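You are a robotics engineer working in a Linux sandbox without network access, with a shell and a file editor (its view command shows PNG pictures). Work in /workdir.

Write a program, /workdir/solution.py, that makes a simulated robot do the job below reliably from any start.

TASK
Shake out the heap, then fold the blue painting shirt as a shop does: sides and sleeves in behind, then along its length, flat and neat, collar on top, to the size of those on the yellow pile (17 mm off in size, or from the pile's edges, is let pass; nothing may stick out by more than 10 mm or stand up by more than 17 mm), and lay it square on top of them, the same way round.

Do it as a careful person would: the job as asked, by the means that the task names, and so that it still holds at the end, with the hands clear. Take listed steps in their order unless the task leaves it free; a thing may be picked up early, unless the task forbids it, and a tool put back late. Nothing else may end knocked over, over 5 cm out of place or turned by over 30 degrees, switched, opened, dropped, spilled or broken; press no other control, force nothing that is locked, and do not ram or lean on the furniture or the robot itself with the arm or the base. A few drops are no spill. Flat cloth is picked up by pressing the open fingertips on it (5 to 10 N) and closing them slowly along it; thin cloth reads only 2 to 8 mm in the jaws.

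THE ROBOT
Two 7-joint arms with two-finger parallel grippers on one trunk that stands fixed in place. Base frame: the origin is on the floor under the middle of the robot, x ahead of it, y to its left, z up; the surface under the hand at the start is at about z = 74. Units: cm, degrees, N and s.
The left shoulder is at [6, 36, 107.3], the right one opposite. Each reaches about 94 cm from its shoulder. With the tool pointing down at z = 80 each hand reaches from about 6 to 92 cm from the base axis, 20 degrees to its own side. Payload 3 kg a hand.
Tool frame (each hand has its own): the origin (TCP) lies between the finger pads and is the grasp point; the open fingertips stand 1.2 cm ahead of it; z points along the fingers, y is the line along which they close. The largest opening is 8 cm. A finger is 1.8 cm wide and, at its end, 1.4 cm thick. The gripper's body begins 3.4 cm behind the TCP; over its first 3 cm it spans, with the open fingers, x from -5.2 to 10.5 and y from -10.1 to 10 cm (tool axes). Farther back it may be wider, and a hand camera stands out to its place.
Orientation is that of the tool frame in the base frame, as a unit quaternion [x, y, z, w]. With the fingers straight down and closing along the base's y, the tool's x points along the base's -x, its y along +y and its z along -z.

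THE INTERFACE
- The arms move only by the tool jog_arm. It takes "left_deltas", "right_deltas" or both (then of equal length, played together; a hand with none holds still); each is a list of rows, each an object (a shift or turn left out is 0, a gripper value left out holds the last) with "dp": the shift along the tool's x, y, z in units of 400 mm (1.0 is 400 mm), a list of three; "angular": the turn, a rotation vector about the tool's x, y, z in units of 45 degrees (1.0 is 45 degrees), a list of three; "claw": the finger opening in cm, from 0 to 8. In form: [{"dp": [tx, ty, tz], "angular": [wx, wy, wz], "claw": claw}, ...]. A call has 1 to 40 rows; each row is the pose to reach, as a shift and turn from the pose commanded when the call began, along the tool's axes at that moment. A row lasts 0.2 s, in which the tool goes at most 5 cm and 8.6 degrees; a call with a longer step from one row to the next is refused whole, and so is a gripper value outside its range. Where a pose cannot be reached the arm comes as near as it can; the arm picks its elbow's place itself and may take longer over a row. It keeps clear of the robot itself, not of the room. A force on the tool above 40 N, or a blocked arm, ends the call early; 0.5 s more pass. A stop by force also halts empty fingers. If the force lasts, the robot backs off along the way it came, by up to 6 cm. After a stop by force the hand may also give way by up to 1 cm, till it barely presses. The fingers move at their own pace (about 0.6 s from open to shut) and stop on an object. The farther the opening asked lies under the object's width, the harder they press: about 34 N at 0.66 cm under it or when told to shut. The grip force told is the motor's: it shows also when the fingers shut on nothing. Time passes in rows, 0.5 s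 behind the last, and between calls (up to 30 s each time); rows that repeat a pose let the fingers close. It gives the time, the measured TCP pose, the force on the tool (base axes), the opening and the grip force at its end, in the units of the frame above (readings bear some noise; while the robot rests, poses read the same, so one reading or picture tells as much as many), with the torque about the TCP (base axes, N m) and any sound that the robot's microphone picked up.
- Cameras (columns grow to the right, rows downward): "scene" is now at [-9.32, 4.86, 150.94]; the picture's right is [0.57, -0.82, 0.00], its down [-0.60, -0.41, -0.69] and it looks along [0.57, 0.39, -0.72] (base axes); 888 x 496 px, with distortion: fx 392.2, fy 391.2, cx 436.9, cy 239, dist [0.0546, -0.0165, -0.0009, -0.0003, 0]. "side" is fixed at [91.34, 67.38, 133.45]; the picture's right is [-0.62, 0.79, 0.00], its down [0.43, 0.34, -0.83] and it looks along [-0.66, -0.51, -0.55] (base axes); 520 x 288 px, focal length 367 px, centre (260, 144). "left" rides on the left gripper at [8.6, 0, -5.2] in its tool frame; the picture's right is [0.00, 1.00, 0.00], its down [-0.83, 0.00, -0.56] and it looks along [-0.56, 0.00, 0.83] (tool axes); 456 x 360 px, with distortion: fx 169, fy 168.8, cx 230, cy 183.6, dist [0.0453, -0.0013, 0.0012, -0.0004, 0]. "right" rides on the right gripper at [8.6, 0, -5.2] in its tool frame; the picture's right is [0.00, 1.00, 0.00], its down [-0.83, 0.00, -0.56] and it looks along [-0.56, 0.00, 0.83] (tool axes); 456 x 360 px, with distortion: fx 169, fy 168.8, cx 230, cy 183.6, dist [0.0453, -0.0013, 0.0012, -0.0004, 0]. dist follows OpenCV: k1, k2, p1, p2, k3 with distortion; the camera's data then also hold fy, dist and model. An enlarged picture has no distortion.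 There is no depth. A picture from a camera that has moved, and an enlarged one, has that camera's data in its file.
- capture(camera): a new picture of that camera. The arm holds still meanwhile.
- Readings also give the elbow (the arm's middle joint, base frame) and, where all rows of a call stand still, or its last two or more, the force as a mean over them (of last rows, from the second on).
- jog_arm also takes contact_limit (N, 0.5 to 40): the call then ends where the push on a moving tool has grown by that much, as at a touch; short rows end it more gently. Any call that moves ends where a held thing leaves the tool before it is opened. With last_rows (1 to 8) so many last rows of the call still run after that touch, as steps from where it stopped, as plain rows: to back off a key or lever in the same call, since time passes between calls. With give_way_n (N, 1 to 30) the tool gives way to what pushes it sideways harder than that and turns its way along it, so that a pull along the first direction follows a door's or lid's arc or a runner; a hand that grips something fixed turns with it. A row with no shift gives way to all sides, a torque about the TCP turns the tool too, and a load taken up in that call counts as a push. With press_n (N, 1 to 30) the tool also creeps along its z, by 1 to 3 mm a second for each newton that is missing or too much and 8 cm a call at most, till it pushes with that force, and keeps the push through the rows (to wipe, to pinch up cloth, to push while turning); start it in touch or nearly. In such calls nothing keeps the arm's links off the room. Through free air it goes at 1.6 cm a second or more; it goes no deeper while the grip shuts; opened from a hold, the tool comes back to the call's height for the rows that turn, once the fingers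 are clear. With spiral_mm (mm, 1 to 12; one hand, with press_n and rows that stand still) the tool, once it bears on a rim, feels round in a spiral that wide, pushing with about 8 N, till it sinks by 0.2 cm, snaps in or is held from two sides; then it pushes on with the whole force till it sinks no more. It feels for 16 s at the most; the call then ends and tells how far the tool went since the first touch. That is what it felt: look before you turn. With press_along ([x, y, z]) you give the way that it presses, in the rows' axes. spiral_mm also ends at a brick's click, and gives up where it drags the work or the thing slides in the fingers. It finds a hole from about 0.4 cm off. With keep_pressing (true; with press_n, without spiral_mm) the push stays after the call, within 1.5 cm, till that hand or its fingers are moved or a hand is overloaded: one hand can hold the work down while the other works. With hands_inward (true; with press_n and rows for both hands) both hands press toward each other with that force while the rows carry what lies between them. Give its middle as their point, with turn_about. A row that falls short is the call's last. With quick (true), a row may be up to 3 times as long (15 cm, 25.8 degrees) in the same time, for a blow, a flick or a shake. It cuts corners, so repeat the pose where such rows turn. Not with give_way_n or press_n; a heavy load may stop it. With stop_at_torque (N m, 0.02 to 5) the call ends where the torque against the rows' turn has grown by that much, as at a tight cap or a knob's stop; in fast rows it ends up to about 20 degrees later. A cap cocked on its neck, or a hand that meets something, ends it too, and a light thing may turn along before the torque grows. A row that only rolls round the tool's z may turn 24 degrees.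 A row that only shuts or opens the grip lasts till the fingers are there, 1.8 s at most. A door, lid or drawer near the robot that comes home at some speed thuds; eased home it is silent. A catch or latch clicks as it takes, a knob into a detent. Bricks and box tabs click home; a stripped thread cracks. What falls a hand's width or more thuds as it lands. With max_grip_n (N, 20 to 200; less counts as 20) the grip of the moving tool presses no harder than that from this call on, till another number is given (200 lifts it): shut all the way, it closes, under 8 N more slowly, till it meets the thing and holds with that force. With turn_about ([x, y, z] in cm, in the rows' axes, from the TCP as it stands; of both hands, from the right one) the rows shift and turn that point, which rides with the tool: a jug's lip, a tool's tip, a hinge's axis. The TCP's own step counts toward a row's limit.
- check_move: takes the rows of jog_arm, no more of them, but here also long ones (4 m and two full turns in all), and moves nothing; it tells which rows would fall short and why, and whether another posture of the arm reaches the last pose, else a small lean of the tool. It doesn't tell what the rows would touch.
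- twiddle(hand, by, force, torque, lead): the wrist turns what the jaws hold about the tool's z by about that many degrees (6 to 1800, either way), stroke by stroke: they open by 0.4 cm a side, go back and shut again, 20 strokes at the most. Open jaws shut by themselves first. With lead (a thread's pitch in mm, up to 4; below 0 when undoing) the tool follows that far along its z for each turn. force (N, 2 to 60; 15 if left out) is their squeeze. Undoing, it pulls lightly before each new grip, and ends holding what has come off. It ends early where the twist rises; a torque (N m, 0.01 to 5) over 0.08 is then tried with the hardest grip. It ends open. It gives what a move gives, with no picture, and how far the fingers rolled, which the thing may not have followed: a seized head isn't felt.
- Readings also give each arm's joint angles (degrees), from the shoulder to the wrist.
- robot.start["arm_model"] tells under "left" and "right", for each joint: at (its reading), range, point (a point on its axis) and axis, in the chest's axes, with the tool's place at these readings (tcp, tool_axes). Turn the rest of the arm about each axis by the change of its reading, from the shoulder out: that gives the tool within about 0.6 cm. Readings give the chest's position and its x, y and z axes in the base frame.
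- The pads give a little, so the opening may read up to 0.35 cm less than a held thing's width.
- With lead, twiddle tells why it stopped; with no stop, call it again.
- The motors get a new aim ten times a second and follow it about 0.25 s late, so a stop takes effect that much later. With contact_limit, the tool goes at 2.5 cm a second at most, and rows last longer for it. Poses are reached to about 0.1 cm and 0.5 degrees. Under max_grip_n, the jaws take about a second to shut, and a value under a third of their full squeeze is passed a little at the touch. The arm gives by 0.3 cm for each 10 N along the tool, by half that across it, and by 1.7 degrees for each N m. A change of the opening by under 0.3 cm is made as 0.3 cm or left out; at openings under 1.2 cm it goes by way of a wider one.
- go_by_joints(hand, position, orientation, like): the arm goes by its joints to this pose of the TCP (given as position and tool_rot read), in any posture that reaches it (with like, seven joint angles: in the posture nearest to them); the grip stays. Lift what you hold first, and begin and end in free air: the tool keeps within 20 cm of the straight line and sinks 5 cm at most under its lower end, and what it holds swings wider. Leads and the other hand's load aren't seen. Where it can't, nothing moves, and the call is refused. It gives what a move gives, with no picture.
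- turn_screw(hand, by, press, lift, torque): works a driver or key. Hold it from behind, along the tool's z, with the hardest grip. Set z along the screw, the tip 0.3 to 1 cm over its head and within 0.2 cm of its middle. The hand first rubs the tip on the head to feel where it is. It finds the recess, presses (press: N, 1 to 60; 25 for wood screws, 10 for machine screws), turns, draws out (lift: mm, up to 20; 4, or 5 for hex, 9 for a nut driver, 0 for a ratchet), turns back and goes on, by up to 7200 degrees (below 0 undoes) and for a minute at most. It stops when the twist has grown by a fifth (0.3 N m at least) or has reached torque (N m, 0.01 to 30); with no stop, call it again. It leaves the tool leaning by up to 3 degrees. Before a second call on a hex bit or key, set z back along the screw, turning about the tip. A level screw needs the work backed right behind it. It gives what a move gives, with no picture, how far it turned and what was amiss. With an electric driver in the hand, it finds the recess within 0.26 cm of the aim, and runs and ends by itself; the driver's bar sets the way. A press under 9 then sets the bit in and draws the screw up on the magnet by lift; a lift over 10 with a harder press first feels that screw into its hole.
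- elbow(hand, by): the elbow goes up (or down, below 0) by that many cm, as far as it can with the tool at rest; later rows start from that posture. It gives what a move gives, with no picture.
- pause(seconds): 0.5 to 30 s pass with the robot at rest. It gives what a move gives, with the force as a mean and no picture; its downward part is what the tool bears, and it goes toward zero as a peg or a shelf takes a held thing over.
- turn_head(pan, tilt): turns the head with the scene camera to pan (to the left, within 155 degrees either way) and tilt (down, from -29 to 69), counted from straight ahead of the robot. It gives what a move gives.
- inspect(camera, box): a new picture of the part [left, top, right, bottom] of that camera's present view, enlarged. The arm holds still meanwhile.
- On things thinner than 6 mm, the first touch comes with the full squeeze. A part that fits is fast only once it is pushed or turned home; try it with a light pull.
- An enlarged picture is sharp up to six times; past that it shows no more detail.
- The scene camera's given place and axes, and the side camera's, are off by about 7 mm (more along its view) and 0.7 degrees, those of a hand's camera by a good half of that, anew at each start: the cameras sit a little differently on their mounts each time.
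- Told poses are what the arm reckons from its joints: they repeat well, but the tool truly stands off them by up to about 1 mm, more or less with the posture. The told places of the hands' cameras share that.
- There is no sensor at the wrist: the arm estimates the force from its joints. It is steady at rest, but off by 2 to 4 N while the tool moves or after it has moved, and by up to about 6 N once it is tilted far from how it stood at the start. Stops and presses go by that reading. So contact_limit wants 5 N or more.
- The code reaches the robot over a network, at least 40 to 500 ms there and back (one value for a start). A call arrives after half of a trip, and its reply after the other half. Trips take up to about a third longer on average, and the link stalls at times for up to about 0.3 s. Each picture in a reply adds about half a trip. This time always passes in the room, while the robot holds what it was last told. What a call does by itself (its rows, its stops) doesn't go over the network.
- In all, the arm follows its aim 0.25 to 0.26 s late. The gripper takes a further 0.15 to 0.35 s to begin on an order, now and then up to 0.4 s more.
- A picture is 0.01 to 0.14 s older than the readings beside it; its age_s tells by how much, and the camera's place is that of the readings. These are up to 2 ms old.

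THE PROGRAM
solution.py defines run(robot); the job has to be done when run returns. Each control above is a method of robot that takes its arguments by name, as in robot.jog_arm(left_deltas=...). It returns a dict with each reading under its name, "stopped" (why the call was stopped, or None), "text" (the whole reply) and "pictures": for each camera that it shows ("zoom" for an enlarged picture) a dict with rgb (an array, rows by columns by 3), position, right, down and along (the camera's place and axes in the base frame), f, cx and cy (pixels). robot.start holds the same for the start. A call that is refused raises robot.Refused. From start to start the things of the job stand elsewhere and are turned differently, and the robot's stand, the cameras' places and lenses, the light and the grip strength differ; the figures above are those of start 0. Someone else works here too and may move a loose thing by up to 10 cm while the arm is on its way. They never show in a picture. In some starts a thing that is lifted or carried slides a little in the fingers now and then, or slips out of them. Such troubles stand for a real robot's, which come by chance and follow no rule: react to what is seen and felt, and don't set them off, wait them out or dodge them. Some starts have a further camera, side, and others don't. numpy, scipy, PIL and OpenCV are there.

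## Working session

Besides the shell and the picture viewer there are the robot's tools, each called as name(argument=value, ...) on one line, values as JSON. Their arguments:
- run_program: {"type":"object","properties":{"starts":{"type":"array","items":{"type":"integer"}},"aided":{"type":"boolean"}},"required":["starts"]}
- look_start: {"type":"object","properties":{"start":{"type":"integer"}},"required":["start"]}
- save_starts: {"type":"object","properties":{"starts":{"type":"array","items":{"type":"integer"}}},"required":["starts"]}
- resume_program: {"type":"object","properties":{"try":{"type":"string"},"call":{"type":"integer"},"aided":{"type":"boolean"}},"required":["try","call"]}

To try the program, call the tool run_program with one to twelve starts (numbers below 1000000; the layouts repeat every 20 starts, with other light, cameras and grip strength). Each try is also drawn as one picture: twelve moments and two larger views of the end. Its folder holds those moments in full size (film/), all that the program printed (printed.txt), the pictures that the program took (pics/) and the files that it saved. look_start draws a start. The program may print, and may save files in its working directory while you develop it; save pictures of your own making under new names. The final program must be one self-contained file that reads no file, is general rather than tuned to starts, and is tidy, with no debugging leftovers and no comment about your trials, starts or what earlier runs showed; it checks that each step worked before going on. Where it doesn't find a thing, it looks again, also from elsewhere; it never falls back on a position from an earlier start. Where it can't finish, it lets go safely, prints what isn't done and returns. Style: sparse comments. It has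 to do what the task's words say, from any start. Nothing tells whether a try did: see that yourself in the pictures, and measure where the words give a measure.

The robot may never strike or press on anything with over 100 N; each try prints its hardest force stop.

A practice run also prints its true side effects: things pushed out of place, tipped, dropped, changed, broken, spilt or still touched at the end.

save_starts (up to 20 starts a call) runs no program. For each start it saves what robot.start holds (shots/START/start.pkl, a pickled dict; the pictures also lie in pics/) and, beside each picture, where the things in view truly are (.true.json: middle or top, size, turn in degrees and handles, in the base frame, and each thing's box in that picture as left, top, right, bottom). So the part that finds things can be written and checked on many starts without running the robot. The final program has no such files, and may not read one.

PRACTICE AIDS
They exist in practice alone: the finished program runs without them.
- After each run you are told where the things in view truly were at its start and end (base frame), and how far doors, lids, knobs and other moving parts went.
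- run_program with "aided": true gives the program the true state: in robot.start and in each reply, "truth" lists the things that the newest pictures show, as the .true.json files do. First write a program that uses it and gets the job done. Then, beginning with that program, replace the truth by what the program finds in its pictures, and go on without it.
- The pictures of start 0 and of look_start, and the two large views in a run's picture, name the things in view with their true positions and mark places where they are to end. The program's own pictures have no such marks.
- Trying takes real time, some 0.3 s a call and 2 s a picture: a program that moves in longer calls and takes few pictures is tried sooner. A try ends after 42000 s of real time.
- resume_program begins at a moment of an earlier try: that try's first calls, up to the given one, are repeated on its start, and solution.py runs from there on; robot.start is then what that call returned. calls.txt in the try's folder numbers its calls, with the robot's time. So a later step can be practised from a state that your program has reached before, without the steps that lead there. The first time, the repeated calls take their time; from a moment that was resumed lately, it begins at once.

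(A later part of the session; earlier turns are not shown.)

```bash
cd /workdir/src; sed -n 268,320p d_job.py; cat b_vision.py
```

```text
                self.shoulder_hold(span, (right + high) / 2, 27, (way + 2 * 82) / 3),
                self.shoulder_hold(span, high, 47, 82)]
        return [({'right': r, 'left': l}, rest) for tilt in (6, 18)
                for r in self.grips('right', right, way, 4, tilt)[:3]
                for l in self.grips('left', left, way - 180, 4, tilt)[:1]]

    def collar_site(self, far):
        """Where the collar is to lie: as far as the right hand gets, or where it can take its shoulder again."""
        spot = np.array([self.front + 36, np.clip(self.pile.hull[:, 0, 1].max() + 4, 22, 28)])
        while spot[0] > self.front + 21 and (norm(spot - SHOULDER['right'][:2]) > (85.7 if far else 81)
                                             or not (far or self.grips('right', spot + (1.5, 1.5), 88, 4, 6))):
            spot[0] -= 0.25
        return spot + (5, 12)

    def lay_by_shoulders(self, collar, most, far):
        """Shakes the shirt by its shoulders and draws it out over the table's edge."""
        right, left, span = collar.holds(most)
        rest = self.descend(self.shoulder_plans(collar, most))
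        self.arms.pinch(HANDS, 9)
        self.arms.move(*rest, holding=HANDS)
        self.arms.shake(HANDS, 10, 2)
        end = self.collar_site(far) + collar.local(right)
        start = np.array([self.front - 5.5, end[1] + 2.5])
        way = 87 + np.clip(heading(collar.local(left) - collar.local(right)) - 90, -5, 5)
        course = ((start, 45), (start, 31), (start + (end - start) * 0.65, 9), (end, 1.8))
        self.arms.move(*(dict(self.shoulder_hold(span, point, height, way, 12), step=4) for point, height in course),
                       holding=HANDS)
        self.arms.release(HANDS, rise=5)

    def lies_flat(self, shirt, collar):
        """Whether the shirt lies face up at its full width, with both sleeves out and its collar ahead."""
        if not collar or abs(near(collar.facing, 0)) > 30 or not shirt.face_up():
            return False
        up, across = ((shirt.outline - collar.middle) @ axes_of(heading(collar.middle - shirt.centre)).T).T
        waist = min(25, collar.middle[0] - self.front - 2)
        body, sleeves = across[np.abs(up + waist) < 1], across[up > -20]
        return len(body) > 1 and 27.5 < np.ptp(body) < 35 and min(sleeves.max(), -sleeves.min()) > 15

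    def is_smooth(self, shirt, collar):
        """Whether few creases cross the part that will show; each new beginning lets more of them pass."""
        creases = shirt.creases()
        local = collar.local(creases[creases[:, 0] > self.front + 1])
        return ((np.abs(local[:, 1]) < 12.5) & (norm(local) > 8.5)).sum() * CELL ** 2 < 32 + 12 * self.restarts

    def lay_out(self):
        """Works from any state to a shirt that lies flat, with all of it on the table."""
        laid, lays, tugged = None, 0, False
        while self.in_time():
            shirt = self.see_shirt(WORK_AREA - (0, 4 * bool(lays)))
            collar = find_collar(shirt, 16 if lays else 7)
            if collar and lays and shirt.face_up():
                collar.face_up = True
            flat = lays > 0 and self.lies_flat(shirt, collar)
# ---------------------------------------------------------------- seeing

def project(picture, points):
    offset = points - np.asarray(picture['position'])
    depth = offset @ picture['along']
    x, y = (offset @ picture[axis] / np.maximum(depth, 1e-3) for axis in ('right', 'down'))
    k1, k2, p1, p2, k3 = picture.get('dist', np.zeros(5))
    r2 = np.minimum(x * x + y * y, 4)
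    gain = 1 + r2 * (k1 + r2 * (k2 + r2 * k3))
    x, y = (x * gain + 2 * p1 * x * y + p2 * (r2 + 2 * x * x),
            y * gain + 2 * p2 * x * y + p1 * (r2 + 2 * y * y))
    pixels = np.stack([picture['f'] * x + picture['cx'],
                       picture.get('fy', picture['f']) * y + picture['cy']], -1)
    return np.where(depth[..., None] > 0, pixels, -9).astype(np.float32)


def from_above(picture, height, grid=GRID):
    """Log colours of a level plane, and where the picture shows it."""
    pixels = project(picture, np.dstack([grid, np.full(grid.shape[:2], height)]))
    seen = ((pixels >= 0) & (pixels <= np.array(picture['rgb'].shape[1::-1]) - 1)).all(-1)
    rgb = cv2.GaussianBlur(picture['rgb'], (0, 0), 0.7)
    rgb = cv2.remap(rgb, pixels, None, cv2.INTER_LINEAR, borderMode=cv2.BORDER_REPLICATE)
    return np.log(rgb.astype(np.float32) + 8), seen


def balanced(colours, where):
    """Log colours relative to the grey of the table."""
    grey = where & (np.ptp(colours, axis=-1) < 0.3)
    return colours - np.median(colours[grey if grey.any() else where], axis=0)


def patches(mask):
    labels, count = ndi.label(mask)
    sizes = np.bincount(labels.ravel(), minlength=count + 1)
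    sizes[0] = 0
    return labels, sizes


def count_spots(cloth):
    return int((patches(ndi.binary_fill_holes(cloth) & ~cloth)[1] >= 4).sum())


def find_table_front(picture):
    colours, seen = from_above(picture, TABLE)
    other = norm(balanced(colours, seen & (GRID[..., 0] > 45))) > 0.35
    beyond = ((other & seen).sum(1) > 0.7 * seen.sum(1)) & (GRID[:, 0, 0] < 45)
    if not beyond.any():
        raise Setback('the front edge of the table is not in view')
    return GRID[beyond, 0, 0].max()


def find_cloth(picture, colour, front, height=TABLE + 0.3, least=60):
    """The largest blue or yellow cloth on the table, or None if its area is under the least."""
    colours, seen = from_above(picture, height)
    on_table = seen & (GRID[..., 0] > front + 0.5)
    if not on_table.any():
        return None
    colours = balanced(colours, on_table)
    red, green, blue = np.moveaxis(colours, -1, 0)
    if colour == 'blue':
        plain = seen & (blue - red > 0.38) & (blue > green) & (blue > np.where(on_table, -1.7, -0.6))
    else:
        plain = on_table & (red - blue > 0.42) & (red - green < 0.3) & (red > -0.9)
    labels, sizes = patches(ndi.binary_opening(plain, iterations=2))
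    if sizes.max() * CELL ** 2 < least:
        return None
    body = labels == sizes.argmax()
    # Printed spots on the rim belong to the cloth.
    labels, sizes = patches(on_table & ~plain & (np.ptp(colours, axis=-1) > 0.25) & (colours.max(-1) > -0.5))
    spots = (sizes * CELL ** 2 < 9)[labels] & (labels > 0)
    whole = ndi.binary_closing(body | spots | plain & ndi.binary_dilation(body, iterations=3))
    whole = ndi.binary_fill_holes(ndi.binary_propagation(body, mask=ndi.binary_opening(whole) | body))
    return Shape(picture, whole, whole & plain, seen)


class Shape:
    """A cloth seen from above; its outline runs counter-clockwise in even steps."""
    STEP = 0.25

    def __init__(self, picture, mask, plain, seen):
        self.picture, self.mask, self.plain = picture, mask, plain
        self.points = GRID[mask]
        self.centre = self.points.mean(0)
        self.cut_off = (ndi.binary_dilation(mask, iterations=2) & ~seen & (GRID[..., 0] > 36)).any()
        contour = max(cv2.findContours(mask.astype(np.uint8), cv2.RETR_EXTERNAL, cv2.CHAIN_APPROX_NONE)[0], key=len)
        line = ndi.gaussian_filter1d(GRID[contour[:, 0, 1], contour[:, 0, 0]], 1, axis=0, mode='wrap')
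        if cv2.contourArea(line.astype(np.float32), True) < 0:
            line = line[::-1]
        line = np.vstack([line, line[:1]])
        run = np.r_[0, np.cumsum(norm(np.diff(line, axis=0)))]
        line = np.stack([np.interp(np.arange(0, run[-1], self.STEP), run, c) for c in line.T], -1)
        tangent = np.roll(line, -3, 0) - np.roll(line, 3, 0)
        self.normal = tangent[:, ::-1] * [1, -1] / np.maximum(norm(tangent), 1e-6)[:, None]
        self.outline = line + self.normal * CELL / 2

    def covers(self, points):
        cells = np.round((points - GRID[0, 0]) / CELL).astype(int)
        cells = np.clip(cells, 0, np.array(self.mask.shape) - 1)
        return self.mask[cells[..., 0], cells[..., 1]]

    def rim(self, inside, way):
        """Where a line from a point of the cloth leaves it for good."""
        line = inside + np.arange(0, 40, 0.1)[:, None] * way
        hits = np.nonzero(self.covers(line))[0]
        if not len(hits):
            raise Setback('the shirt does not lie as expected')
        return line[hits[-1]]

    def farthest(self, way):
        return peak(self.outline, self.outline @ way)

    def bulk(self, points):
        """The area of cloth close around each point; it is least at a sharp tip."""
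        return np.array([(norm(self.points - point) < 3).sum() for point in points]) * CELL ** 2

    def face_up(self):
        return count_spots(self.plain) >= 4

    def is_oblong(self):
        _, sides, _ = cv2.minAreaRect(self.outline.astype(np.float32))
        return min(sides) < 27 and len(self.points) * CELL ** 2 > 0.83 * np.prod(sides)

    def creases(self):
        """The places that are shaded by a crease or a seam."""
        light = from_above(self.picture, TABLE + 0.3)[0].mean(-1)
        inner = ndi.binary_erosion(self.plain, iterations=2).astype(float)
        wide, close = (ndi.gaussian_filter(light * inner, size) / (ndi.gaussian_filter(inner, size) + 1e-3)
                       for size in (8, 1.5))
        return GRID[inner * (wide - close) > 0.1]

    def side(self, facing):
        """The straight side that faces about this way: a point on it and the way it truly faces."""
        for _ in range(2):
            out = unit(facing)
            points = self.outline[(self.normal @ out > 0.92) & ((self.outline - self.centre) @ out > 0)]
            if len(points) < 20:
                raise Setback('the cloth has no straight side')
            line = cv2.fitLine(points.astype(np.float32), cv2.DIST_HUBER, 0.2, 0.01, 0.01).ravel()
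            facing = near(heading(line) + 90, facing, 180)
        return line[2:].astype(float), facing


class Collar:
    """Two points of an outline taken as the corners of the collar, with the shoulders beside them."""

    def __init__(self, shape, first, last):
        self.picture = shape.picture
        line = np.roll(shape.outline, -first, 0)
        count = (last - first) % len(line)
        a, b = line[0], line[count]
        width = norm(b - a)
        self.middle, self.facing = (a + b) / 2, heading(b - a) - 90
        up, across = unit(self.facing), unit(self.facing + 90)
        depth = (a - line[:count + 1]) @ up
        bow = np.sin(np.linspace(0, np.pi, count + 1)) ** 0.7
        dip = depth @ bow / (bow @ bow)
        self.back = self.middle - up * dip
        self.misfit = ((width - 9.6) / 1.1) ** 2 + ((dip - 1.3) / 0.5) ** 2 + np.mean((depth - dip * bow) ** 2) / 0.03
        behind = self.middle - np.array([[4, 0], [8, 0], [8, 5], [8, -5], [12, 0]]) @ [up, across]
        self.misfit += 10 * (~shape.covers(behind)).sum()
        self.width, self.shoulders = width, []
        for flank, out in ((line[:-45:-1], -across), (line[count:count + 44], across)):
            end = 14
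            while end < 34 and self.bulge(flank[5:end + 3]) < 0.6:
                end += 1
            way = (flank[end] - flank[5]) / norm(flank[end] - flank[5])
            slope = heading([way @ out, -way @ up])
            step = (self.middle - flank[8]) @ up
            self.misfit += ((slope - 24) / 14) ** 2 + ((step - 1.4) / 0.7) ** 2
            self.shoulders.append(flank[:end] - 1.2 * (up * (way @ out) - out * (way @ up)))

    def holds(self, most):
        """A point inside each shoulder seam, the right one at most this far out, and their distance when taut."""
        right, left = self.shoulders[0][:int(most / Shape.STEP)], self.shoulders[1]
        return right[-1], left[-1], self.width - 0.8 + 0.87 * (norm(right[-1] - right[0]) + norm(left[-1] - left[0]))

    @cached_property
    def face_up(self):
        """Whether the deep seam of the front neckline shows, as a dark line that can be followed round."""
        turn, out = np.meshgrid(np.radians(np.linspace(-72, 72, 40)), np.arange(-1.6, 1.6, 0.08), indexing='ij')
        local = np.dstack([-1.7 - (4.6 + out) * np.cos(turn), (5.4 + out) * np.sin(turn)])
        colours, _ = from_above(self.picture, TABLE + 0.4, self.middle + local @ axes_of(self.facing))
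        light = ndi.gaussian_filter(colours.mean(-1), (1, 0.5))
        dark = np.clip((np.minimum(light[:, :-10], light[:, 10:]) - light[:, 5:-5]) / 0.08, 0, 1)
        trail = np.zeros(dark.shape[1])
        for row in dark:
            trail = ndi.maximum_filter1d(trail, 3) + row
        return trail.max() / len(dark) > 0.46

    def local(self, points):
        return (points - self.middle) @ axes_of(self.facing).T

    @staticmethod
    def bulge(line):
        return np.abs((line - line[0]) @ unit(heading(line[-1] - line[0]) + 90)).max()


def find_collar(shape, misfit):
    """The outline's best collar, or None; one that shows the neckline may fit less well."""
    before, after = np.roll(shape.normal, 3, 0), np.roll(shape.normal, -3, 0)
    bend = np.arctan2(before[:, 0] * after[:, 1] - before[:, 1] * after[:, 0], (before * after).sum(1))
    corners = np.nonzero((bend > 0.35) & (bend == ndi.maximum_filter1d(bend, 9, mode='wrap')))[0]
    collars = [Collar(shape, first, last) for first, last in product(corners, corners)
               if 7.5 < (last - first) % len(bend) * shape.STEP < 14]
    found = [(collar.misfit - 6 * collar.face_up, collar) for collar in collars
             if collar.misfit < misfit + 2 and (collar.misfit < misfit or collar.face_up)]
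    return min(found, key=lambda option: option[0])[1] if found else None


def largest_step(points):
    """The largest step in the sides of a folded shirt, from its points along and across the pile."""
    rows = np.round((points[:, 0] - points[:, 0].min()) / 0.4).astype(int)
    steps = [0]
    for side in (-1, 1):
        edge = ndi.maximum(side * points[:, 1], rows, np.arange(rows.max() + 1))
        edge = ndi.grey_closing(np.pad(edge, (0, 9)), 9)[10:]
        steps.extend((edge[:-8] - 2 * edge[4:-4] + edge[8:])[edge[8:] > 6])
    return max(steps)


class Pile:
    """The top yellow shirt; `facing` points from its fold to its collar."""

    def __init__(self, shape, top):
        self.top = top
        self.hull = cv2.convexHull(shape.outline.astype(np.float32))
        _, (a, b), angle = cv2.minAreaRect(self.hull)
        facing = angle if a > b else angle + 90
        facing = (shape.side(facing - 90)[1] + shape.side(facing + 90)[1]) / 2
        printed = GRID[ndi.binary_erosion(shape.mask, iterations=3) & ~shape.plain]
        if len(printed) and (printed.mean(0) - shape.centre) @ unit(facing) > 0:
            facing += 180
        self.facing = near(facing, 0)
        axes = axes_of(self.facing)
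        local = shape.outline @ axes.T
        self.length, self.width = np.ptp(local, axis=0)
        self.centre = np.array([(local[:, 0].min() + local[:, 0].max()) / 2, shape.centre @ axes[1]]) @ axes

    def at(self, along, across):
        return self.centre + along * unit(self.facing) + across * unit(self.facing + 90)

    def distance(self, point):
        return -cv2.pointPolygonTest(self.hull, (float(point[0]), float(point[1])), True)
```

```bash
cd /workdir/src; cat lg.sh keep.sh fin.py tr.py pol.py ed.py seq.py; cat mock2.py; ls /workdir /workdir/runs 2>/dev/null | head -100; df -h /workdir | tail -1
```

```text
#!/bin/bash
for r in "$@"; do echo == $r; grep -E "creases|area|beyond|Trying|Not done|lies on|CHECK|release|pinch |stopped|Error" /workdir/runs/$r/printed.txt | sed -E 's/ F\[[^]]*\] q\[[^]]*\]//g; s/np.float64//; s/ r=[0-9]+//' | cut -c1-170; done
#!/bin/bash
for r in "$@"; do mkdir -p /workdir/keep/$r; cp -r /workdir/runs/$r/pics /workdir/keep/$r/kept; done
"""Final packets: python3 fin.py runs..."""
from seq import *
ims=[];lab=[]
for r in sys.argv[1:]:
    E=looks(r); res=[e for e in E if '_result' in e[1]]; st=[e for e in E if 'stereo' in e[1]]; k=int(r.split('start')[1])%20
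    if not res: continue
    ms=[e for e in E if 'measure_strip' in e[1]][-1]
    ims.append(draw(r,ms,box=(32,84,2,54),s=9)); lab.append(r+' strip')
    for e in (res[0],res[-1]): ims.append(onpile(r,e[0],s=14)); lab.append(f'p{e[0]}')
    if st:
        im,H=hmap(P(r,st[0][0]),P(r,st[1][0]),PL[k]['centre'],78,83); ims.append(im); lab.append('med %.1f p99 %.1f'%(np.median(H),np.percentile(H,99)))
    else: ims.append(ims[-1]*0); lab.append('')
montage(ims,4,labels=lab)
"""True corners of strip and packet in the pile's frame: python3 tr.py runs..."""
import sys,re,ast,numpy as np
sys.path.insert(0,'/workdir/dev')
from piles import P
for r in sys.argv[1:]:
    L=open(f'/workdir/runs/{r}/printed.txt').read().split('\n'); t=P[int(r.split('start')[1])%20]; a=np.radians(t['yaw']+90)
    A=np.array([[np.cos(a),np.sin(a)],[-np.sin(a),np.cos(a)]]); print('==',r,t['size'],t['yaw']+90)
    for i,l in enumerate(L):
        if 'inspect' in l and re.search('_result|measure_strip|fold_second|fold_first',l) and 'truth' in L[i+1]:
            m=re.search(r'corners=(\S+) own_corners=(\S+) neck=(\S+) top_z=(\S+)',L[i+1]); C,O,N=[np.array(ast.literal_eval(m[k])) for k in (1,2,3)]
            f=(lambda p:((p[...,:2]-t['centre'][:2])@A.T).round(1).tolist()) if '_result' in l else (lambda p:p[...,:2].tolist())
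            print(l.split()[-1].split('/')[-3][:11],'C',f(C),'O',f(O),'N',f(N),m[4])
"""What the policy would do on saved looks: python3 pol.py run[:p,p..] ..."""
from seq import *
import pickle
g={}; exec(open('/tmp/clean.py').read(),g)
def job_of(r):
    k=int(r.split('start')[1])%20
    class Rb: start=pickle.load(open(f'/workdir/shots/{k}/start.pkl','rb'))
    j=g['Job'](Rb); E=looks(r); pic=lambda n:{k:(np.array(v) if isinstance(v,list) else v) for k,v in P(r,n).items()}
    s=[e for e in E if e[1].endswith('survey/look')]
    turned,straight=pic(s[0][0]),pic(s[1][0])
    heaps=[g['find_cloth'](p,'blue',g['find_table_front'](straight),76) for p in (turned,straight)]
    err=(heaps[0].centre-heaps[1].centre)/2
    j.camera_error=np.linalg.solve(np.array([straight['right'],straight['down']])[:,:2].T,err)
    j.front=g['find_table_front'](j.corrected(straight))
    e=[e for e in E if 'see_pile/look' in e[1]][0]
    j.pile=g['Pile'](g['find_cloth'](j.corrected(pic(e[0])),'yellow',j.front,76.2),78.2)
    return j,E,lambda n:j.corrected(pic(n))
if __name__=='__main__':
    ims=[];lab=[]
    for a in sys.argv[1:]:
        r,*ps=a.split(':'); j,E,pic=job_of(r); last=None
        L=open(f'/workdir/runs/{r}/printed.txt').read().split('\n')
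        for e in E:
            if not re.search('inspect.*see_shirt',e[1]) or re.search('fold|measure',e[1]): continue
            if ps and str(e[0]) not in ps[0].split(','): continue
            i=[n for n,l in enumerate(L) if l.startswith('  '+e[4]+' ')][0]
            prev=[l for l in L[:i] if 'release' in l]; laid=None
            if prev and re.search('spread|diagonal',prev[-1]):
                m=re.findall(r'[lr] (\[\S+\]) w',prev[-1]); l,rr=[np.array(ast.literal_eval(x))[:2] for x in m]; laid=(rr,l,1)
            sh=g['find_cloth'](pic(e[0]),'blue',j.front); c=g['find_collar'](sh,7); pl=j.shoulder_plans(c,4.3)
            tips=list(c.holds(4.3)[:2]) if pl else j.next_tips(sh,c,laid)
            im=draw(r,e); f=lambda p:(int((80-p[1])*5),int((88-p[0])*5))
            for p,n in zip(tips,'RL' if len(tips)==2 else 'L'):
                cv2.circle(im,f(p),6,(255,0,255),2); cv2.putText(im,n,(f(p)[0]+7,f(p)[1]),0,.5,(255,0,255),2)
            if c: cv2.arrowedLine(im,f(c.middle),f(c.middle+5*g['unit'](c.facing)),(0,255,255) if c.face_up else (0,0,0),2)
            ims.append(im); lab.append(f"{r[-7:]} p{e[0]} {'SH' if pl else len(tips)} laid={bool(laid)} {c and round(c.misfit,1)}")
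    montage(ims,6,labels=lab)
def sub(f,a,b):
    s=open(f).read(); assert s.count(a)==1,(f,a,s.count(a)); open(f,'w').write(s.replace(a,b))
def between(f,a,b,new):
    s=open(f).read(); i=s.index(a); j=s.index(b,i) if b else len(s); open(f,'w').write(s[:i]+new+s[j:])
import sys,re,ast
from v import *
def looks(r):
    """(picture number, tag, truth line, notes) for each inspect / capture right"""
    L=open(f'/workdir/runs/{r}/printed.txt').read().split('\n'); files=sorted(f for f in os.listdir(f'/workdir/runs/{r}/pics') if f.endswith('png'))
    ev=[(i,l) for i,l in enumerate(L) if re.match(r'  #\d+ (inspect|capture|snap)',l)]
    files=files[len(files)-len(ev):]; out=[]; 
    for (i,l),f in zip(ev,files):
        t=[x for x in L[:i] if x.startswith('#')]; t=t[-1].split()[1] if t else ''
        out.append((int(f[:3]),l.split(None,1)[1],L[i+1] if 'truth' in L[i+1] else '',t,l.split()[0]))
    return out
def draw(r,e,box=(28,88,12,80),s=5):
    im=O(r,e[0],box=box,s=s)
    m=re.search(r'own_corners=(\S+) neck=(\S+)',e[2])
    if m:
        for p,c,n in zip(ast.literal_eval(m[1])+[ast.literal_eval(m[2])],[(255,0,0)]*2+[(255,255,0)]*2+[(0,255,0)],'HHSSN'):
            cv2.putText(im,n,(int((box[3]-p[1])*s)-4,int((box[1]-p[0])*s)+4),0,.45,c,2)
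    return im
if __name__=='__main__':
    ims=[];lab=[]
    for r in sys.argv[2:]:
        for e in looks(r):
            if re.search(sys.argv[1],e[1]): ims.append(draw(r,e)); lab.append(f'{r[-7:]} p{e[0]} {e[4]} {e[3]} {e[1].split("/")[-1][:8]}')
    montage(ims,6,labels=lab)
import sys, pickle, numpy as np, cv2, os, inspect as insp
from scipy.spatial.transform import Rotation as Rot
sys.path.insert(0,'/workdir/dev')
from kin import Arm
from vis import project
from piles import P as PILES
def U(a): return np.array([np.cos(np.radians(a)),np.sin(np.radians(a))])
def H(v): return np.degrees(np.arctan2(v[1],v[0]))
NECK=[(-5.6,1.2),(-4.7,0),(-3.3,.7),(-1.5,1.15),(1.5,1.15),(3.3,.7),(4.7,0),(5.6,1.2)]
FLAT=[(-15.5,43.5),(-15,18),(-17.5,18),(-16,6),(-13.3,4.6)]+NECK+[(13.3,4.6),(16,6),(17.5,18),(15,18),(15.5,43.5)]
ONCE=[(-15.5,43.5),(-19,25),(-14.5,17.2),(-18.5,19.8),(-24.3,11.7),(-13.3,4.6)]+NECK+[(13.3,4.6),(24.3,11.7)]
AFOLD=[(-15.5,43.5),(-15,18),(-17.5,18),(-16,6),(-13.3,4.6)]+NECK+[(9.2,2.8),(9.2,43.5)]
STRIP=[(-9.2,43.5),(-9.2,2.8)]+NECK+[(9.2,2.8),(9.2,43.5)]
PACK=[(-8.6,22.3),(-9.2,1)]+NECK+[(9.2,1),(8.6,22.3)]
def place(shape,neck,facing):
    s=np.array(shape,float); return np.array(neck)+s[:,:1]*U(facing-90)-s[:,1:]*U(facing)
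SPOTS=[(-6,14),(-2,14),(2,14),(6,14),(6,18),(-3,20),(1,19),(4,25),(-4,27)]
def seg(p,q,n=7): return np.linspace(p,q,n)
class Mock:
    class Refused(Exception): pass
    def __init__(s,k,wrong=False,mirror=False,verbose=False):
        s.start=pickle.load(open(f'/workdir/shots/{k}/start.pkl','rb')); s.t=0; s.k=k; s.v=verbose
        s.arm={h:Arm(h,s.start) for h in ('left','right')}; s.w={'left':8,'right':8}
        s.poly=np.array([(46,30),(50,45),(60,48),(66,40),(60,28)],float); s.spots=[]; s.wrong=wrong; s.mirror=mirror; s.checks=0
        s.err=np.array([.3,-.25,0]); s.warn=[]; s.mingap={}
    def where(s):
        return [f.function for f in insp.stack() if f.filename.endswith('solution.py')]
    def state(s,pics={}):
        d={'stopped':None,'text':'','time_s':round(s.t,1),'pictures':pics}
        for h,a in s.arm.items():
            x,R,P,A=a.fk(a.q)
            d.update({h+'_position':x.tolist(),h+'_tool_rot':Rot.from_matrix(R).as_quat().tolist(),h+'_contact_force':[0,0,0],h+'_grip_width':s.w[h],h+'_finger_force':0,h+'_joint angles':np.degrees(a.q).round(1).tolist(),h+'_elbow':P[3].tolist()})
        return d
    def gap(s):
        pts=[];rad=[]
        for a in s.arm.values():
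            x,R,P,A=a.fk(a.q); z=R[:,2]; F=x-21*z; W=F+(P[5]-F)-A[5]*((P[5]-F)@A[5]); E=P[3]-A[3]*((P[3]-P[1])@A[3])
            parts=[(seg(P[1],E),7),(seg(E,W),6.5),(seg(W,F,3),5.5),(seg(F-5*z,x-12*z),5),(seg(x-6.5*z-R[:,1]*7,x-6.5*z+R[:,1]*7),3.2),(seg(x-6*z,x-6*z+R[:,0]*8.5,3),2)]
            pts.append(np.vstack([p for p,_ in parts])); rad.append(np.concatenate([[r]*len(p) for p,r in parts]))
        return (np.linalg.norm(pts[0][:,None]-pts[1][None],axis=2)-rad[0][:,None]-rad[1][None]).min()
    def play(s,rows,quick=False,long=False):
        n=len(next(iter(rows.values()))); assert 1<=n<=40 and all(len(r)==n for r in rows.values()),n
        o={h:s.arm[h].fk(s.arm[h].q)[:2] for h in rows}; last={h:(np.zeros(3),Rot.identity()) for h in rows}; worst={}; gap=99
        for i in range(n):
            for h,r in rows.items():
                a=s.arm[h]; dp=np.array(r[i].get('dp',[0,0,0]))*40; dr=Rot.from_rotvec(np.array(r[i].get('angular',[0,0,0]))*np.pi/4)
                m=3 if quick else 1
                if not long: assert np.linalg.norm(dp-last[h][0])<=5*m and np.degrees((last[h][1].inv()*dr).magnitude())<=8.6*m,(h,i,dp,last[h][0])
                last[h]=(dp,dr); tgt=(o[h][0]+o[h][1]@dp,Rot.from_matrix(o[h][1])*dr)
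                a.q,e,an=a.path(*tgt,2) if long else a.ik(*tgt,it=25)
                if e>.3 or an>1.5: worst[h]=max(worst.get(h,(0,)),(round(float(e),1),round(float(an),1),i,np.degrees(a.q).round().tolist()))
                if 'claw' in r[i] and not long: assert 0<=r[i]['claw']<=8; s.w[h]=max(r[i]['claw'],.4)
            gap=min(gap,s.gap())
        return n,worst,gap
    def jog_arm(s,left_deltas=None,right_deltas=None,quick=False,**kw):
        rows={h:r for h,r in (('left',left_deltas),('right',right_deltas)) if r}; was=dict(s.w)
        before={h:np.array(s.state()[h+'_position'][:2]) for h in s.arm}
        if 'feel_height' in s.where() and 'contact_limit' in kw: rows={'left':rows['left'][:19]}
        n,worst,gap=s.play(rows,quick); wh=s.where(); tag='/'.join(w for w in wh[::-1] if w not in('run','work','jog','move'))
        if worst: s.warn.append(f'SHORT {tag} {worst}')
        if gap<2: s.warn.append(f'GAP {tag} {gap:.1f}')
        s.t+=(.45 if 'press_n' in kw else .2)*n+.7+('press_n' in kw)*1.3
        st=s.state(); L,R=np.array(st['left_position'][:2]),np.array(st['right_position'][:2])
        if s.v: print(f'{s.t:6.1f} {tag:45s} n={n} gap={gap:.0f}',np.round(st['left_position'],1),np.round(st['right_position'],1))
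        if 'trail' in wh and st['left_position'][2]<80: s.poly=np.array([L+(3,-2),L+(-3,2),(40,36),(43,26),(52,32)]); s.spots=[]
        if any(was[h]<1 and s.w[h]>1 for h in s.w):
            L,R=before['left'],before['right']
            if 'lay_diagonal' in wh:
                a=H(L-R); f=a-38.6-90; s.poly=place(ONCE,(0,0),f); s.poly+=R-2*U(a)-s.poly[-1]
                if s.mirror: d=(s.poly-(L+R)/2)@U(a); s.poly=s.poly-2*d[:,None]*U(a); s.mirror=False
            elif 'turn_round' in wh or ('lay_flat' in wh and 'tug' not in wh):
                f=H(L-R)-90; s.neck=((L+R)/2+4.9*U(f),f); s.set(FLAT,'lay_flat' in wh); s.wrong=False
            elif 'tug' in wh: s.neck=(L+2.7*U(s.neck[1]),s.neck[1]); s.set(FLAT,True)
            elif 'fold_behind' in wh:
                f=H(L-R); first=not hasattr(s,'first'); s.first=1
                s.neck=(L+3.7*U(f)+(7.5 if first else -7.5)*U(f+90),f); s.set(AFOLD if first else STRIP,True)
            elif 'lay_on_pile' in wh:
                f=H(L-R)-90; s.neck=((L+R)/2+20.3*U(f),f); s.poly=place(PACK,*s.neck); s.spots=[]; s.z=79.2
        return st
    z=74.3
    def set(s,shape,spots):
        s.poly=place(shape,*s.neck); s.poly[:,0]=np.maximum(s.poly[:,0],34.2); s.spots=place(SPOTS,*s.neck) if spots else []
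    def check_move(s,left_deltas=None,right_deltas=None):
        rows={h:r for h,r in (('left',left_deltas),('right',right_deltas)) if r}; q={h:a.q.copy() for h,a in s.arm.items()}
        n,worst,gap=s.play(rows,long=True); s.checks+=1
        for h in q: s.arm[h].q=q[h]
        if worst or gap<-3: s.warn.append(f'check {s.where()[2]} {worst} gap {gap:.1f}')
        return {'text':'short' if worst or gap<-3 else 'every row is in reach'}
    def turn_head(s,**k): s.t+=1; return s.state()
    def go_by_joints(s,hand,position,orientation,like=None):
        a=s.arm[hand]; a.q,e,an=a.ik(np.array(position),Rot.from_quat(orientation),np.radians(like),it=60); s.t+=2.5; s.warn.append('untwist '+hand); return s.state()
    def shot(s,camera,box=None):
        p=dict(s.start['pictures'][camera]); p={k:(np.array(v,float) if k in('position','right','down','along') else v) for k,v in p.items()}; true=p
        if camera in s.arm:
            x,R,_,_=s.arm[camera].fk(s.arm[camera].q)
            p.update(position=x+R@[8.6,0,-5.2],right=R@[0,1,0],down=R@[-.8275,0,-.5615],along=R@[-.5615,0,.8275])
            if box:
                m=456/(box[2]-box[0]); p.pop('dist'); p.pop('fy'); p.update(f=169*m,cx=(230-box[0])*m,cy=(183.6-box[1])*m)
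            true=dict(p,position=p['position']+s.err[0]*p['right']+s.err[1]*p['down'])
        im=np.full_like(p['rgb'],160)
        def fill(pts,z,c): 
            pts=np.array(pts,float); pts=np.vstack([np.linspace(a,b,8) for a,b in zip(pts,np.roll(pts,-1,0))])
            if pts.shape[1]==2: pts=np.c_[pts,np.full(len(pts),z)]
            cv2.fillPoly(im,[(project(true,pts)*16).astype(np.int32)],c,cv2.LINE_AA,4)
        ring=np.array([U(a) for a in range(0,360,45)])
        if camera in s.arm: fill([(34.5,-20),(34.5,95),(25,95),(25,-20)],74,(150,100,50))
        t=PILES[s.k]; f=t['yaw']+90; n=np.array(t['centre'][:2])+11.15*U(f)
        fill(place(PACK,n,f),76.2,(220,180,60))
        for q in place(SPOTS[:7],n,f): fill(q+ring*.9,78.2,(230,230,230))
        if 'take_shoulders' in s.where():
            st=s.state(); L,R=np.array(st['left_position']),np.array(st['right_position']); v=(L-R)/np.linalg.norm(L-R)
            fill([L+3*v,R-3*v,R-3*v-[0,0,40],L+3*v-[0,0,40]],0,(25,60,120))
            if not s.wrong:
                for u,d in SPOTS: fill([(L+R)/2+(u+a)*v-[0,0,d-4+b] for a,b in ring],0,(150,150,60))
        else:
            fill(s.poly,s.z,(75,125,195))
            for q in s.spots: fill(q+ring*.8,s.z,(230,220,100))
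        p['rgb']=im; s.t+=.3; s.last=im
        return p
    def capture(s,camera): return s.state({camera:s.shot(camera)})
    def inspect(s,camera,box): return s.state({'zoom':s.shot(camera,box)})
if __name__=='__main__':
    g={}; exec(compile(open('/workdir/solution.py').read(),'solution.py','exec'),g)
    os.makedirs('/tmp/mock',exist_ok=True); os.chdir('/tmp/mock')
    for k in sys.argv[2:]:
        m=Mock(int(k),'w' in sys.argv[1],'m' in sys.argv[1],'v' in sys.argv[1]); print('== start',k); g['run'](m)
        print('   time',round(m.t),'checks',m.checks); [print('   ',w[:230]) for w in [w for w in m.warn if "g" in sys.argv[1] or not w.startswith("GAP")][:12]]
/workdir:
dev
keep
pics
runs
shots
solution.py
src
start0

/workdir/runs:
002_start0
003_start0
003_start1
003_start10
003_start11
003_start2
003_start3
003_start4
003_start5
003_start6
003_start7
003_start8
003_start9
004_start9
005_start9
006_start9
007_start9
008_start9
009_start9
010_start9
011_start9
012_start9
013_start9
014_start9
015_start9
016_start9
017_start9
018_start9
019_start9
020_start9
021_start9
022_start9
023_start0
023_start1
023_start2
023_start4
024_start0
024_start1
024_start13
024_start6
025_start12
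025_start14
025_start15
025_start17
026_start16
026_start18
026_start19
026_start3
027_start3
028_start0
028_start18
028_start19
028_start3
029_start0
030_start20
030_start28
030_start37
030_start38
031_start21
031_start26
031_start33
031_start57
032_start27
032_start40
032_start48
032_start77
/dev/vda        252G  2.1G   80G   3% /
```

```bash
cd /workdir/src; python3 tr.py 032_start77 032_start27 032_start40 032_start48; python3 fin.py 032_start77 032_start27; grep -n "lay_on_pile" /workdir/runs/032_start40/printed.txt | cut -c1-260
```

```text
== 032_start77 [18.9, 22.9, 2.1] 23.0
fold_first_ C [[38.1, 27.0], [73.5, 23.0], [79.1, 51.8], [41.0, 57.4]] O [[41.0, 57.4], [38.1, 27.0], [64.1, 20.8], [70.1, 53.6]] N [80.4, 37.7] 76.9
fold_second C [[35.8, 44.5], [38.4, 21.0], [78.8, 24.1], [72.3, 49.9]] O [[36.0, 44.7], [37.5, 27.5], [70.9, 37.1], [66.7, 52.1]] N [78.9, 31.7] 76.7
measure_str C [[36.8, 39.2], [39.1, 22.0], [79.6, 25.7], [78.2, 40.6]] O [[36.8, 35.2], [38.3, 28.7], [71.1, 39.3], [70.7, 26.3]] N [78.8, 33.0] 76.3
final_check C [[-10.3, 7.8], [-10.0, -8.8], [10.8, -8.0], [10.3, 8.9]] O [[7.0, 3.7], [6.9, -1.4], [4.9, 1.6], [4.7, -4.9]] N [10.7, -0.4] 82.1
final_check C [[-10.3, 7.8], [-10.0, -8.8], [10.8, -8.0], [10.3, 8.9]] O [[7.0, 3.7], [6.9, -1.4], [4.9, 1.6], [4.7, -4.9]] N [10.7, -0.4] 82.1
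pat C [[-10.8, 8.4], [-9.8, -8.8], [11.6, -7.8], [10.5, 9.4]] O [[7.4, 4.0], [7.3, -1.4], [5.3, 1.8], [5.0, -4.8]] N [11.3, -0.1] 81.2
final_check C [[-10.7, 8.5], [-10.0, -8.8], [11.7, -7.8], [10.4, 9.5]] O [[7.6, 4.1], [7.4, -1.4], [5.4, 1.9], [5.0, -4.8]] N [11.4, -0.1] 81.1
final_check C [[-10.7, 8.5], [-10.0, -8.8], [11.7, -7.8], [10.4, 9.5]] O [[7.6, 4.1], [7.4, -1.4], [5.4, 1.9], [5.0, -4.8]] N [11.4, -0.1] 81.1
== 032_start27 [18.9, 22.9, 2.1] 6.0
fold_first_ C [[38.2, 23.8], [76.4, 21.4], [74.2, 54.5], [40.9, 54.0]] O [[40.9, 54.0], [38.2, 23.8], [65.4, 16.1], [71.3, 56.6]] N [79.5, 33.8] 76.6
fold_second C [[36.3, 43.1], [38.5, 19.4], [78.7, 19.7], [69.6, 51.9]] O [[36.3, 43.1], [37.8, 27.0], [70.9, 34.4], [69.6, 51.9]] N [78.6, 28.5] 75.7
measure_str C [[37.5, 37.9], [38.3, 21.2], [79.4, 20.9], [78.3, 37.4]] O [[36.5, 32.5], [38.2, 28.2], [70.4, 31.6], [70.0, 24.0]] N [78.9, 29.6] 76.5
final_check C [[-10.6, 8.0], [-10.5, -7.6], [10.7, -8.8], [9.3, 9.6]] O [[5.7, 4.1], [6.1, -1.0], [3.5, 3.6], [3.9, -4.5]] N [9.9, 0.9] 81.9
final_check C [[-10.6, 8.0], [-10.5, -7.6], [10.7, -8.8], [9.3, 9.6]] O [[5.7, 4.1], [6.1, -1.0], [3.5, 3.6], [3.9, -4.5]] N [9.9, 0.9] 81.9
pat C [[-10.3, 8.7], [-9.8, -8.1], [10.8, -9.1], [9.9, 9.7]] O [[6.2, 4.6], [6.7, -1.0], [3.8, 3.8], [4.1, -4.6]] N [10.6, 0.8] 81.1
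final_check C [[-10.3, 8.7], [-9.9, -8.2], [10.7, -9.0], [9.7, 9.8]] O [[6.2, 4.6], [6.8, -1.0], [3.8, 3.8], [4.0, -4.5]] N [10.7, 0.9] 81.0
final_check C [[-10.3, 8.7], [-9.9, -8.2], [10.7, -9.0], [9.7, 9.8]] O [[6.2, 4.6], [6.8, -1.0], [3.8, 3.8], [4.0, -4.5]] N [10.7, 0.9] 81.0
fold_first_ C [[40.9, 53.4], [40.0, 23.3], [76.4, 21.1], [71.3, 57.1]] O [[41.2, 52.8], [39.7, 23.9], [66.3, 14.9], [71.3, 57.1]] N [78.9, 33.7] 76.3
fold_second C [[37.3, 45.2], [37.6, 20.5], [78.4, 20.5], [70.7, 52.7]] O [[37.3, 44.1], [38.6, 26.3], [71.6, 34.2], [70.7, 52.7]] N [78.1, 28.7] 76.4
measure_str C [[37.7, 21.9], [79.4, 22.3], [78.7, 37.2], [38.7, 39.1]] O [[37.5, 34.1], [39.0, 27.6], [70.9, 36.4], [71.2, 23.0]] N [78.7, 29.7] 76.6
final_check C [[-9.9, 7.6], [-10.7, -8.6], [10.2, -9.1], [10.1, 8.5]] O [[5.8, 4.3], [3.8, -3.2], [3.7, 3.5], [4.9, -5.5]] N [10.0, -0.1] 82.4
final_check C [[-9.9, 7.6], [-10.7, -8.6], [10.2, -9.1], [10.1, 8.5]] O [[5.8, 4.3], [3.8, -3.2], [3.7, 3.5], [4.9, -5.5]] N [10.0, -0.1] 82.4
pat C [[-10.2, 8.5], [-10.8, -8.3], [9.9, -9.0], [10.8, 8.6]] O [[6.1, 4.2], [4.1, -2.6], [3.9, 3.5], [5.1, -5.5]] N [10.6, -0.1] 81.6
final_check C [[-10.2, 8.5], [-10.8, -8.3], [10.2, -8.7], [10.6, 8.9]] O [[6.2, 4.2], [4.3, -2.4], [3.9, 3.5], [5.1, -5.4]] N [10.7, 0.2] 81.4
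final_check C [[-10.2, 8.5], [-10.8, -8.3], [10.2, -8.7], [10.6, 8.9]] O [[6.2, 4.2], [4.3, -2.4], [3.9, 3.5], [5.1, -5.4]] N [10.7, 0.2] 81.4
== 032_start40 [18.9, 22.9, 2.1] 23.0
fold_first_ C [[39.7, 57.4], [37.5, 27.2], [74.1, 24.0], [71.1, 58.9]] O [[39.7, 57.4], [38.1, 28.5], [64.3, 22.8], [68.3, 61.4]] N [79.7, 39.1] 77.4
fold_second C [[36.2, 47.5], [37.9, 24.2], [79.0, 25.4], [69.2, 57.3]] O [[36.2, 47.5], [38.2, 27.7], [70.0, 39.5], [69.2, 57.3]] N [79.0, 34.1] 76.3
measure_str C [[37.1, 41.2], [38.2, 25.0], [79.6, 26.7], [78.2, 42.7]] O [[37.5, 35.4], [38.5, 28.3], [70.8, 41.7], [71.3, 29.2]] N [78.9, 35.2] 76.6
fold_first_ C [[38.2, 31.2], [74.3, 24.2], [76.5, 54.2], [42.1, 58.4]] O [[42.3, 57.4], [38.4, 31.3], [64.5, 22.5], [68.5, 60.1]] N [80.2, 38.8] 76.6
fold_second C [[38.5, 31.8], [74.6, 24.7], [76.5, 54.2], [42.1, 58.4]] O [[42.3, 57.4], [38.5, 31.8], [66.9, 21.5], [68.5, 60.1]] N [80.4, 38.8] 76.6
== 032_start48 [18.9, 22.9, 2.1] -17.0
fold_first_ C [[39.0, 55.6], [37.9, 25.0], [76.0, 23.7], [68.7, 59.5]] O [[39.3, 55.3], [38.1, 25.3], [67.0, 28.4], [67.6, 60.0]] N [79.8, 38.3] 76.4
fold_second C [[36.5, 47.2], [38.1, 24.0], [79.8, 25.3], [69.2, 57.3]] O [[36.9, 47.0], [38.5, 29.1], [71.5, 40.4], [69.2, 57.3]] N [79.7, 34.2] 75.8
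measure_str C [[37.9, 40.9], [40.1, 25.0], [80.8, 27.2], [79.4, 43.7]] O [[38.9, 35.2], [39.8, 31.5], [72.0, 42.2], [72.5, 29.2]] N [80.4, 35.7] 76.2
89:#75 t=226.6 r=3028 lay_on_pile/see_pile/look | l [65.5,10.1,102.4] w8.00 F[0,1,2] q[-15,14,89] | r [60.1,-28.0,100.0] w8.00 F[2,1,-1] q[-2,0,51] 
90:  #76 inspect left lay_on_pile/see_pile/look
92:#77 t=230.0 r=3037 lay_on_pile/measure_strip/see_shirt/look | l [65.1,33.0,114.2] w8.00 F[0,0,2] q[-21,7,101] | r [60.0,-28.0,100.1] w8.00 F[2,1,0] q[-2,0,51] 
93:  #78 inspect left lay_on_pile/measure_strip/see_shirt/look
95:#80 t=236.2 r=3057 lay_on_pile/descend | l [57.1,37.6,76.4] w7.20 F[0,-2,0] q[-22,59,37] | r [57.1,29.0,76.6] w7.20 F[0,0,1] q[10,-11,41] 
96:#81 t=253.2 r=3653 lay_on_pile/pinch | l [57.2,37.3,75.8] w0.70 F[-2,0,12] q[-21,59,36] | r [57.3,29.6,75.8] w0.61 F[0,-1,10] q[10,-10,42] 
97:#82 t=253.8 r=3672 lay_on_pile | l [57.2,37.3,75.9] w0.70 F[0,-1,4] q[-21,59,36] | r [57.3,29.6,75.9] w0.58 F[0,-1,0] q[10,-10,42] stopped in row 1 (left hand): the arm was blocked (arm near the other arm); the commanded pose is now the measured one
```

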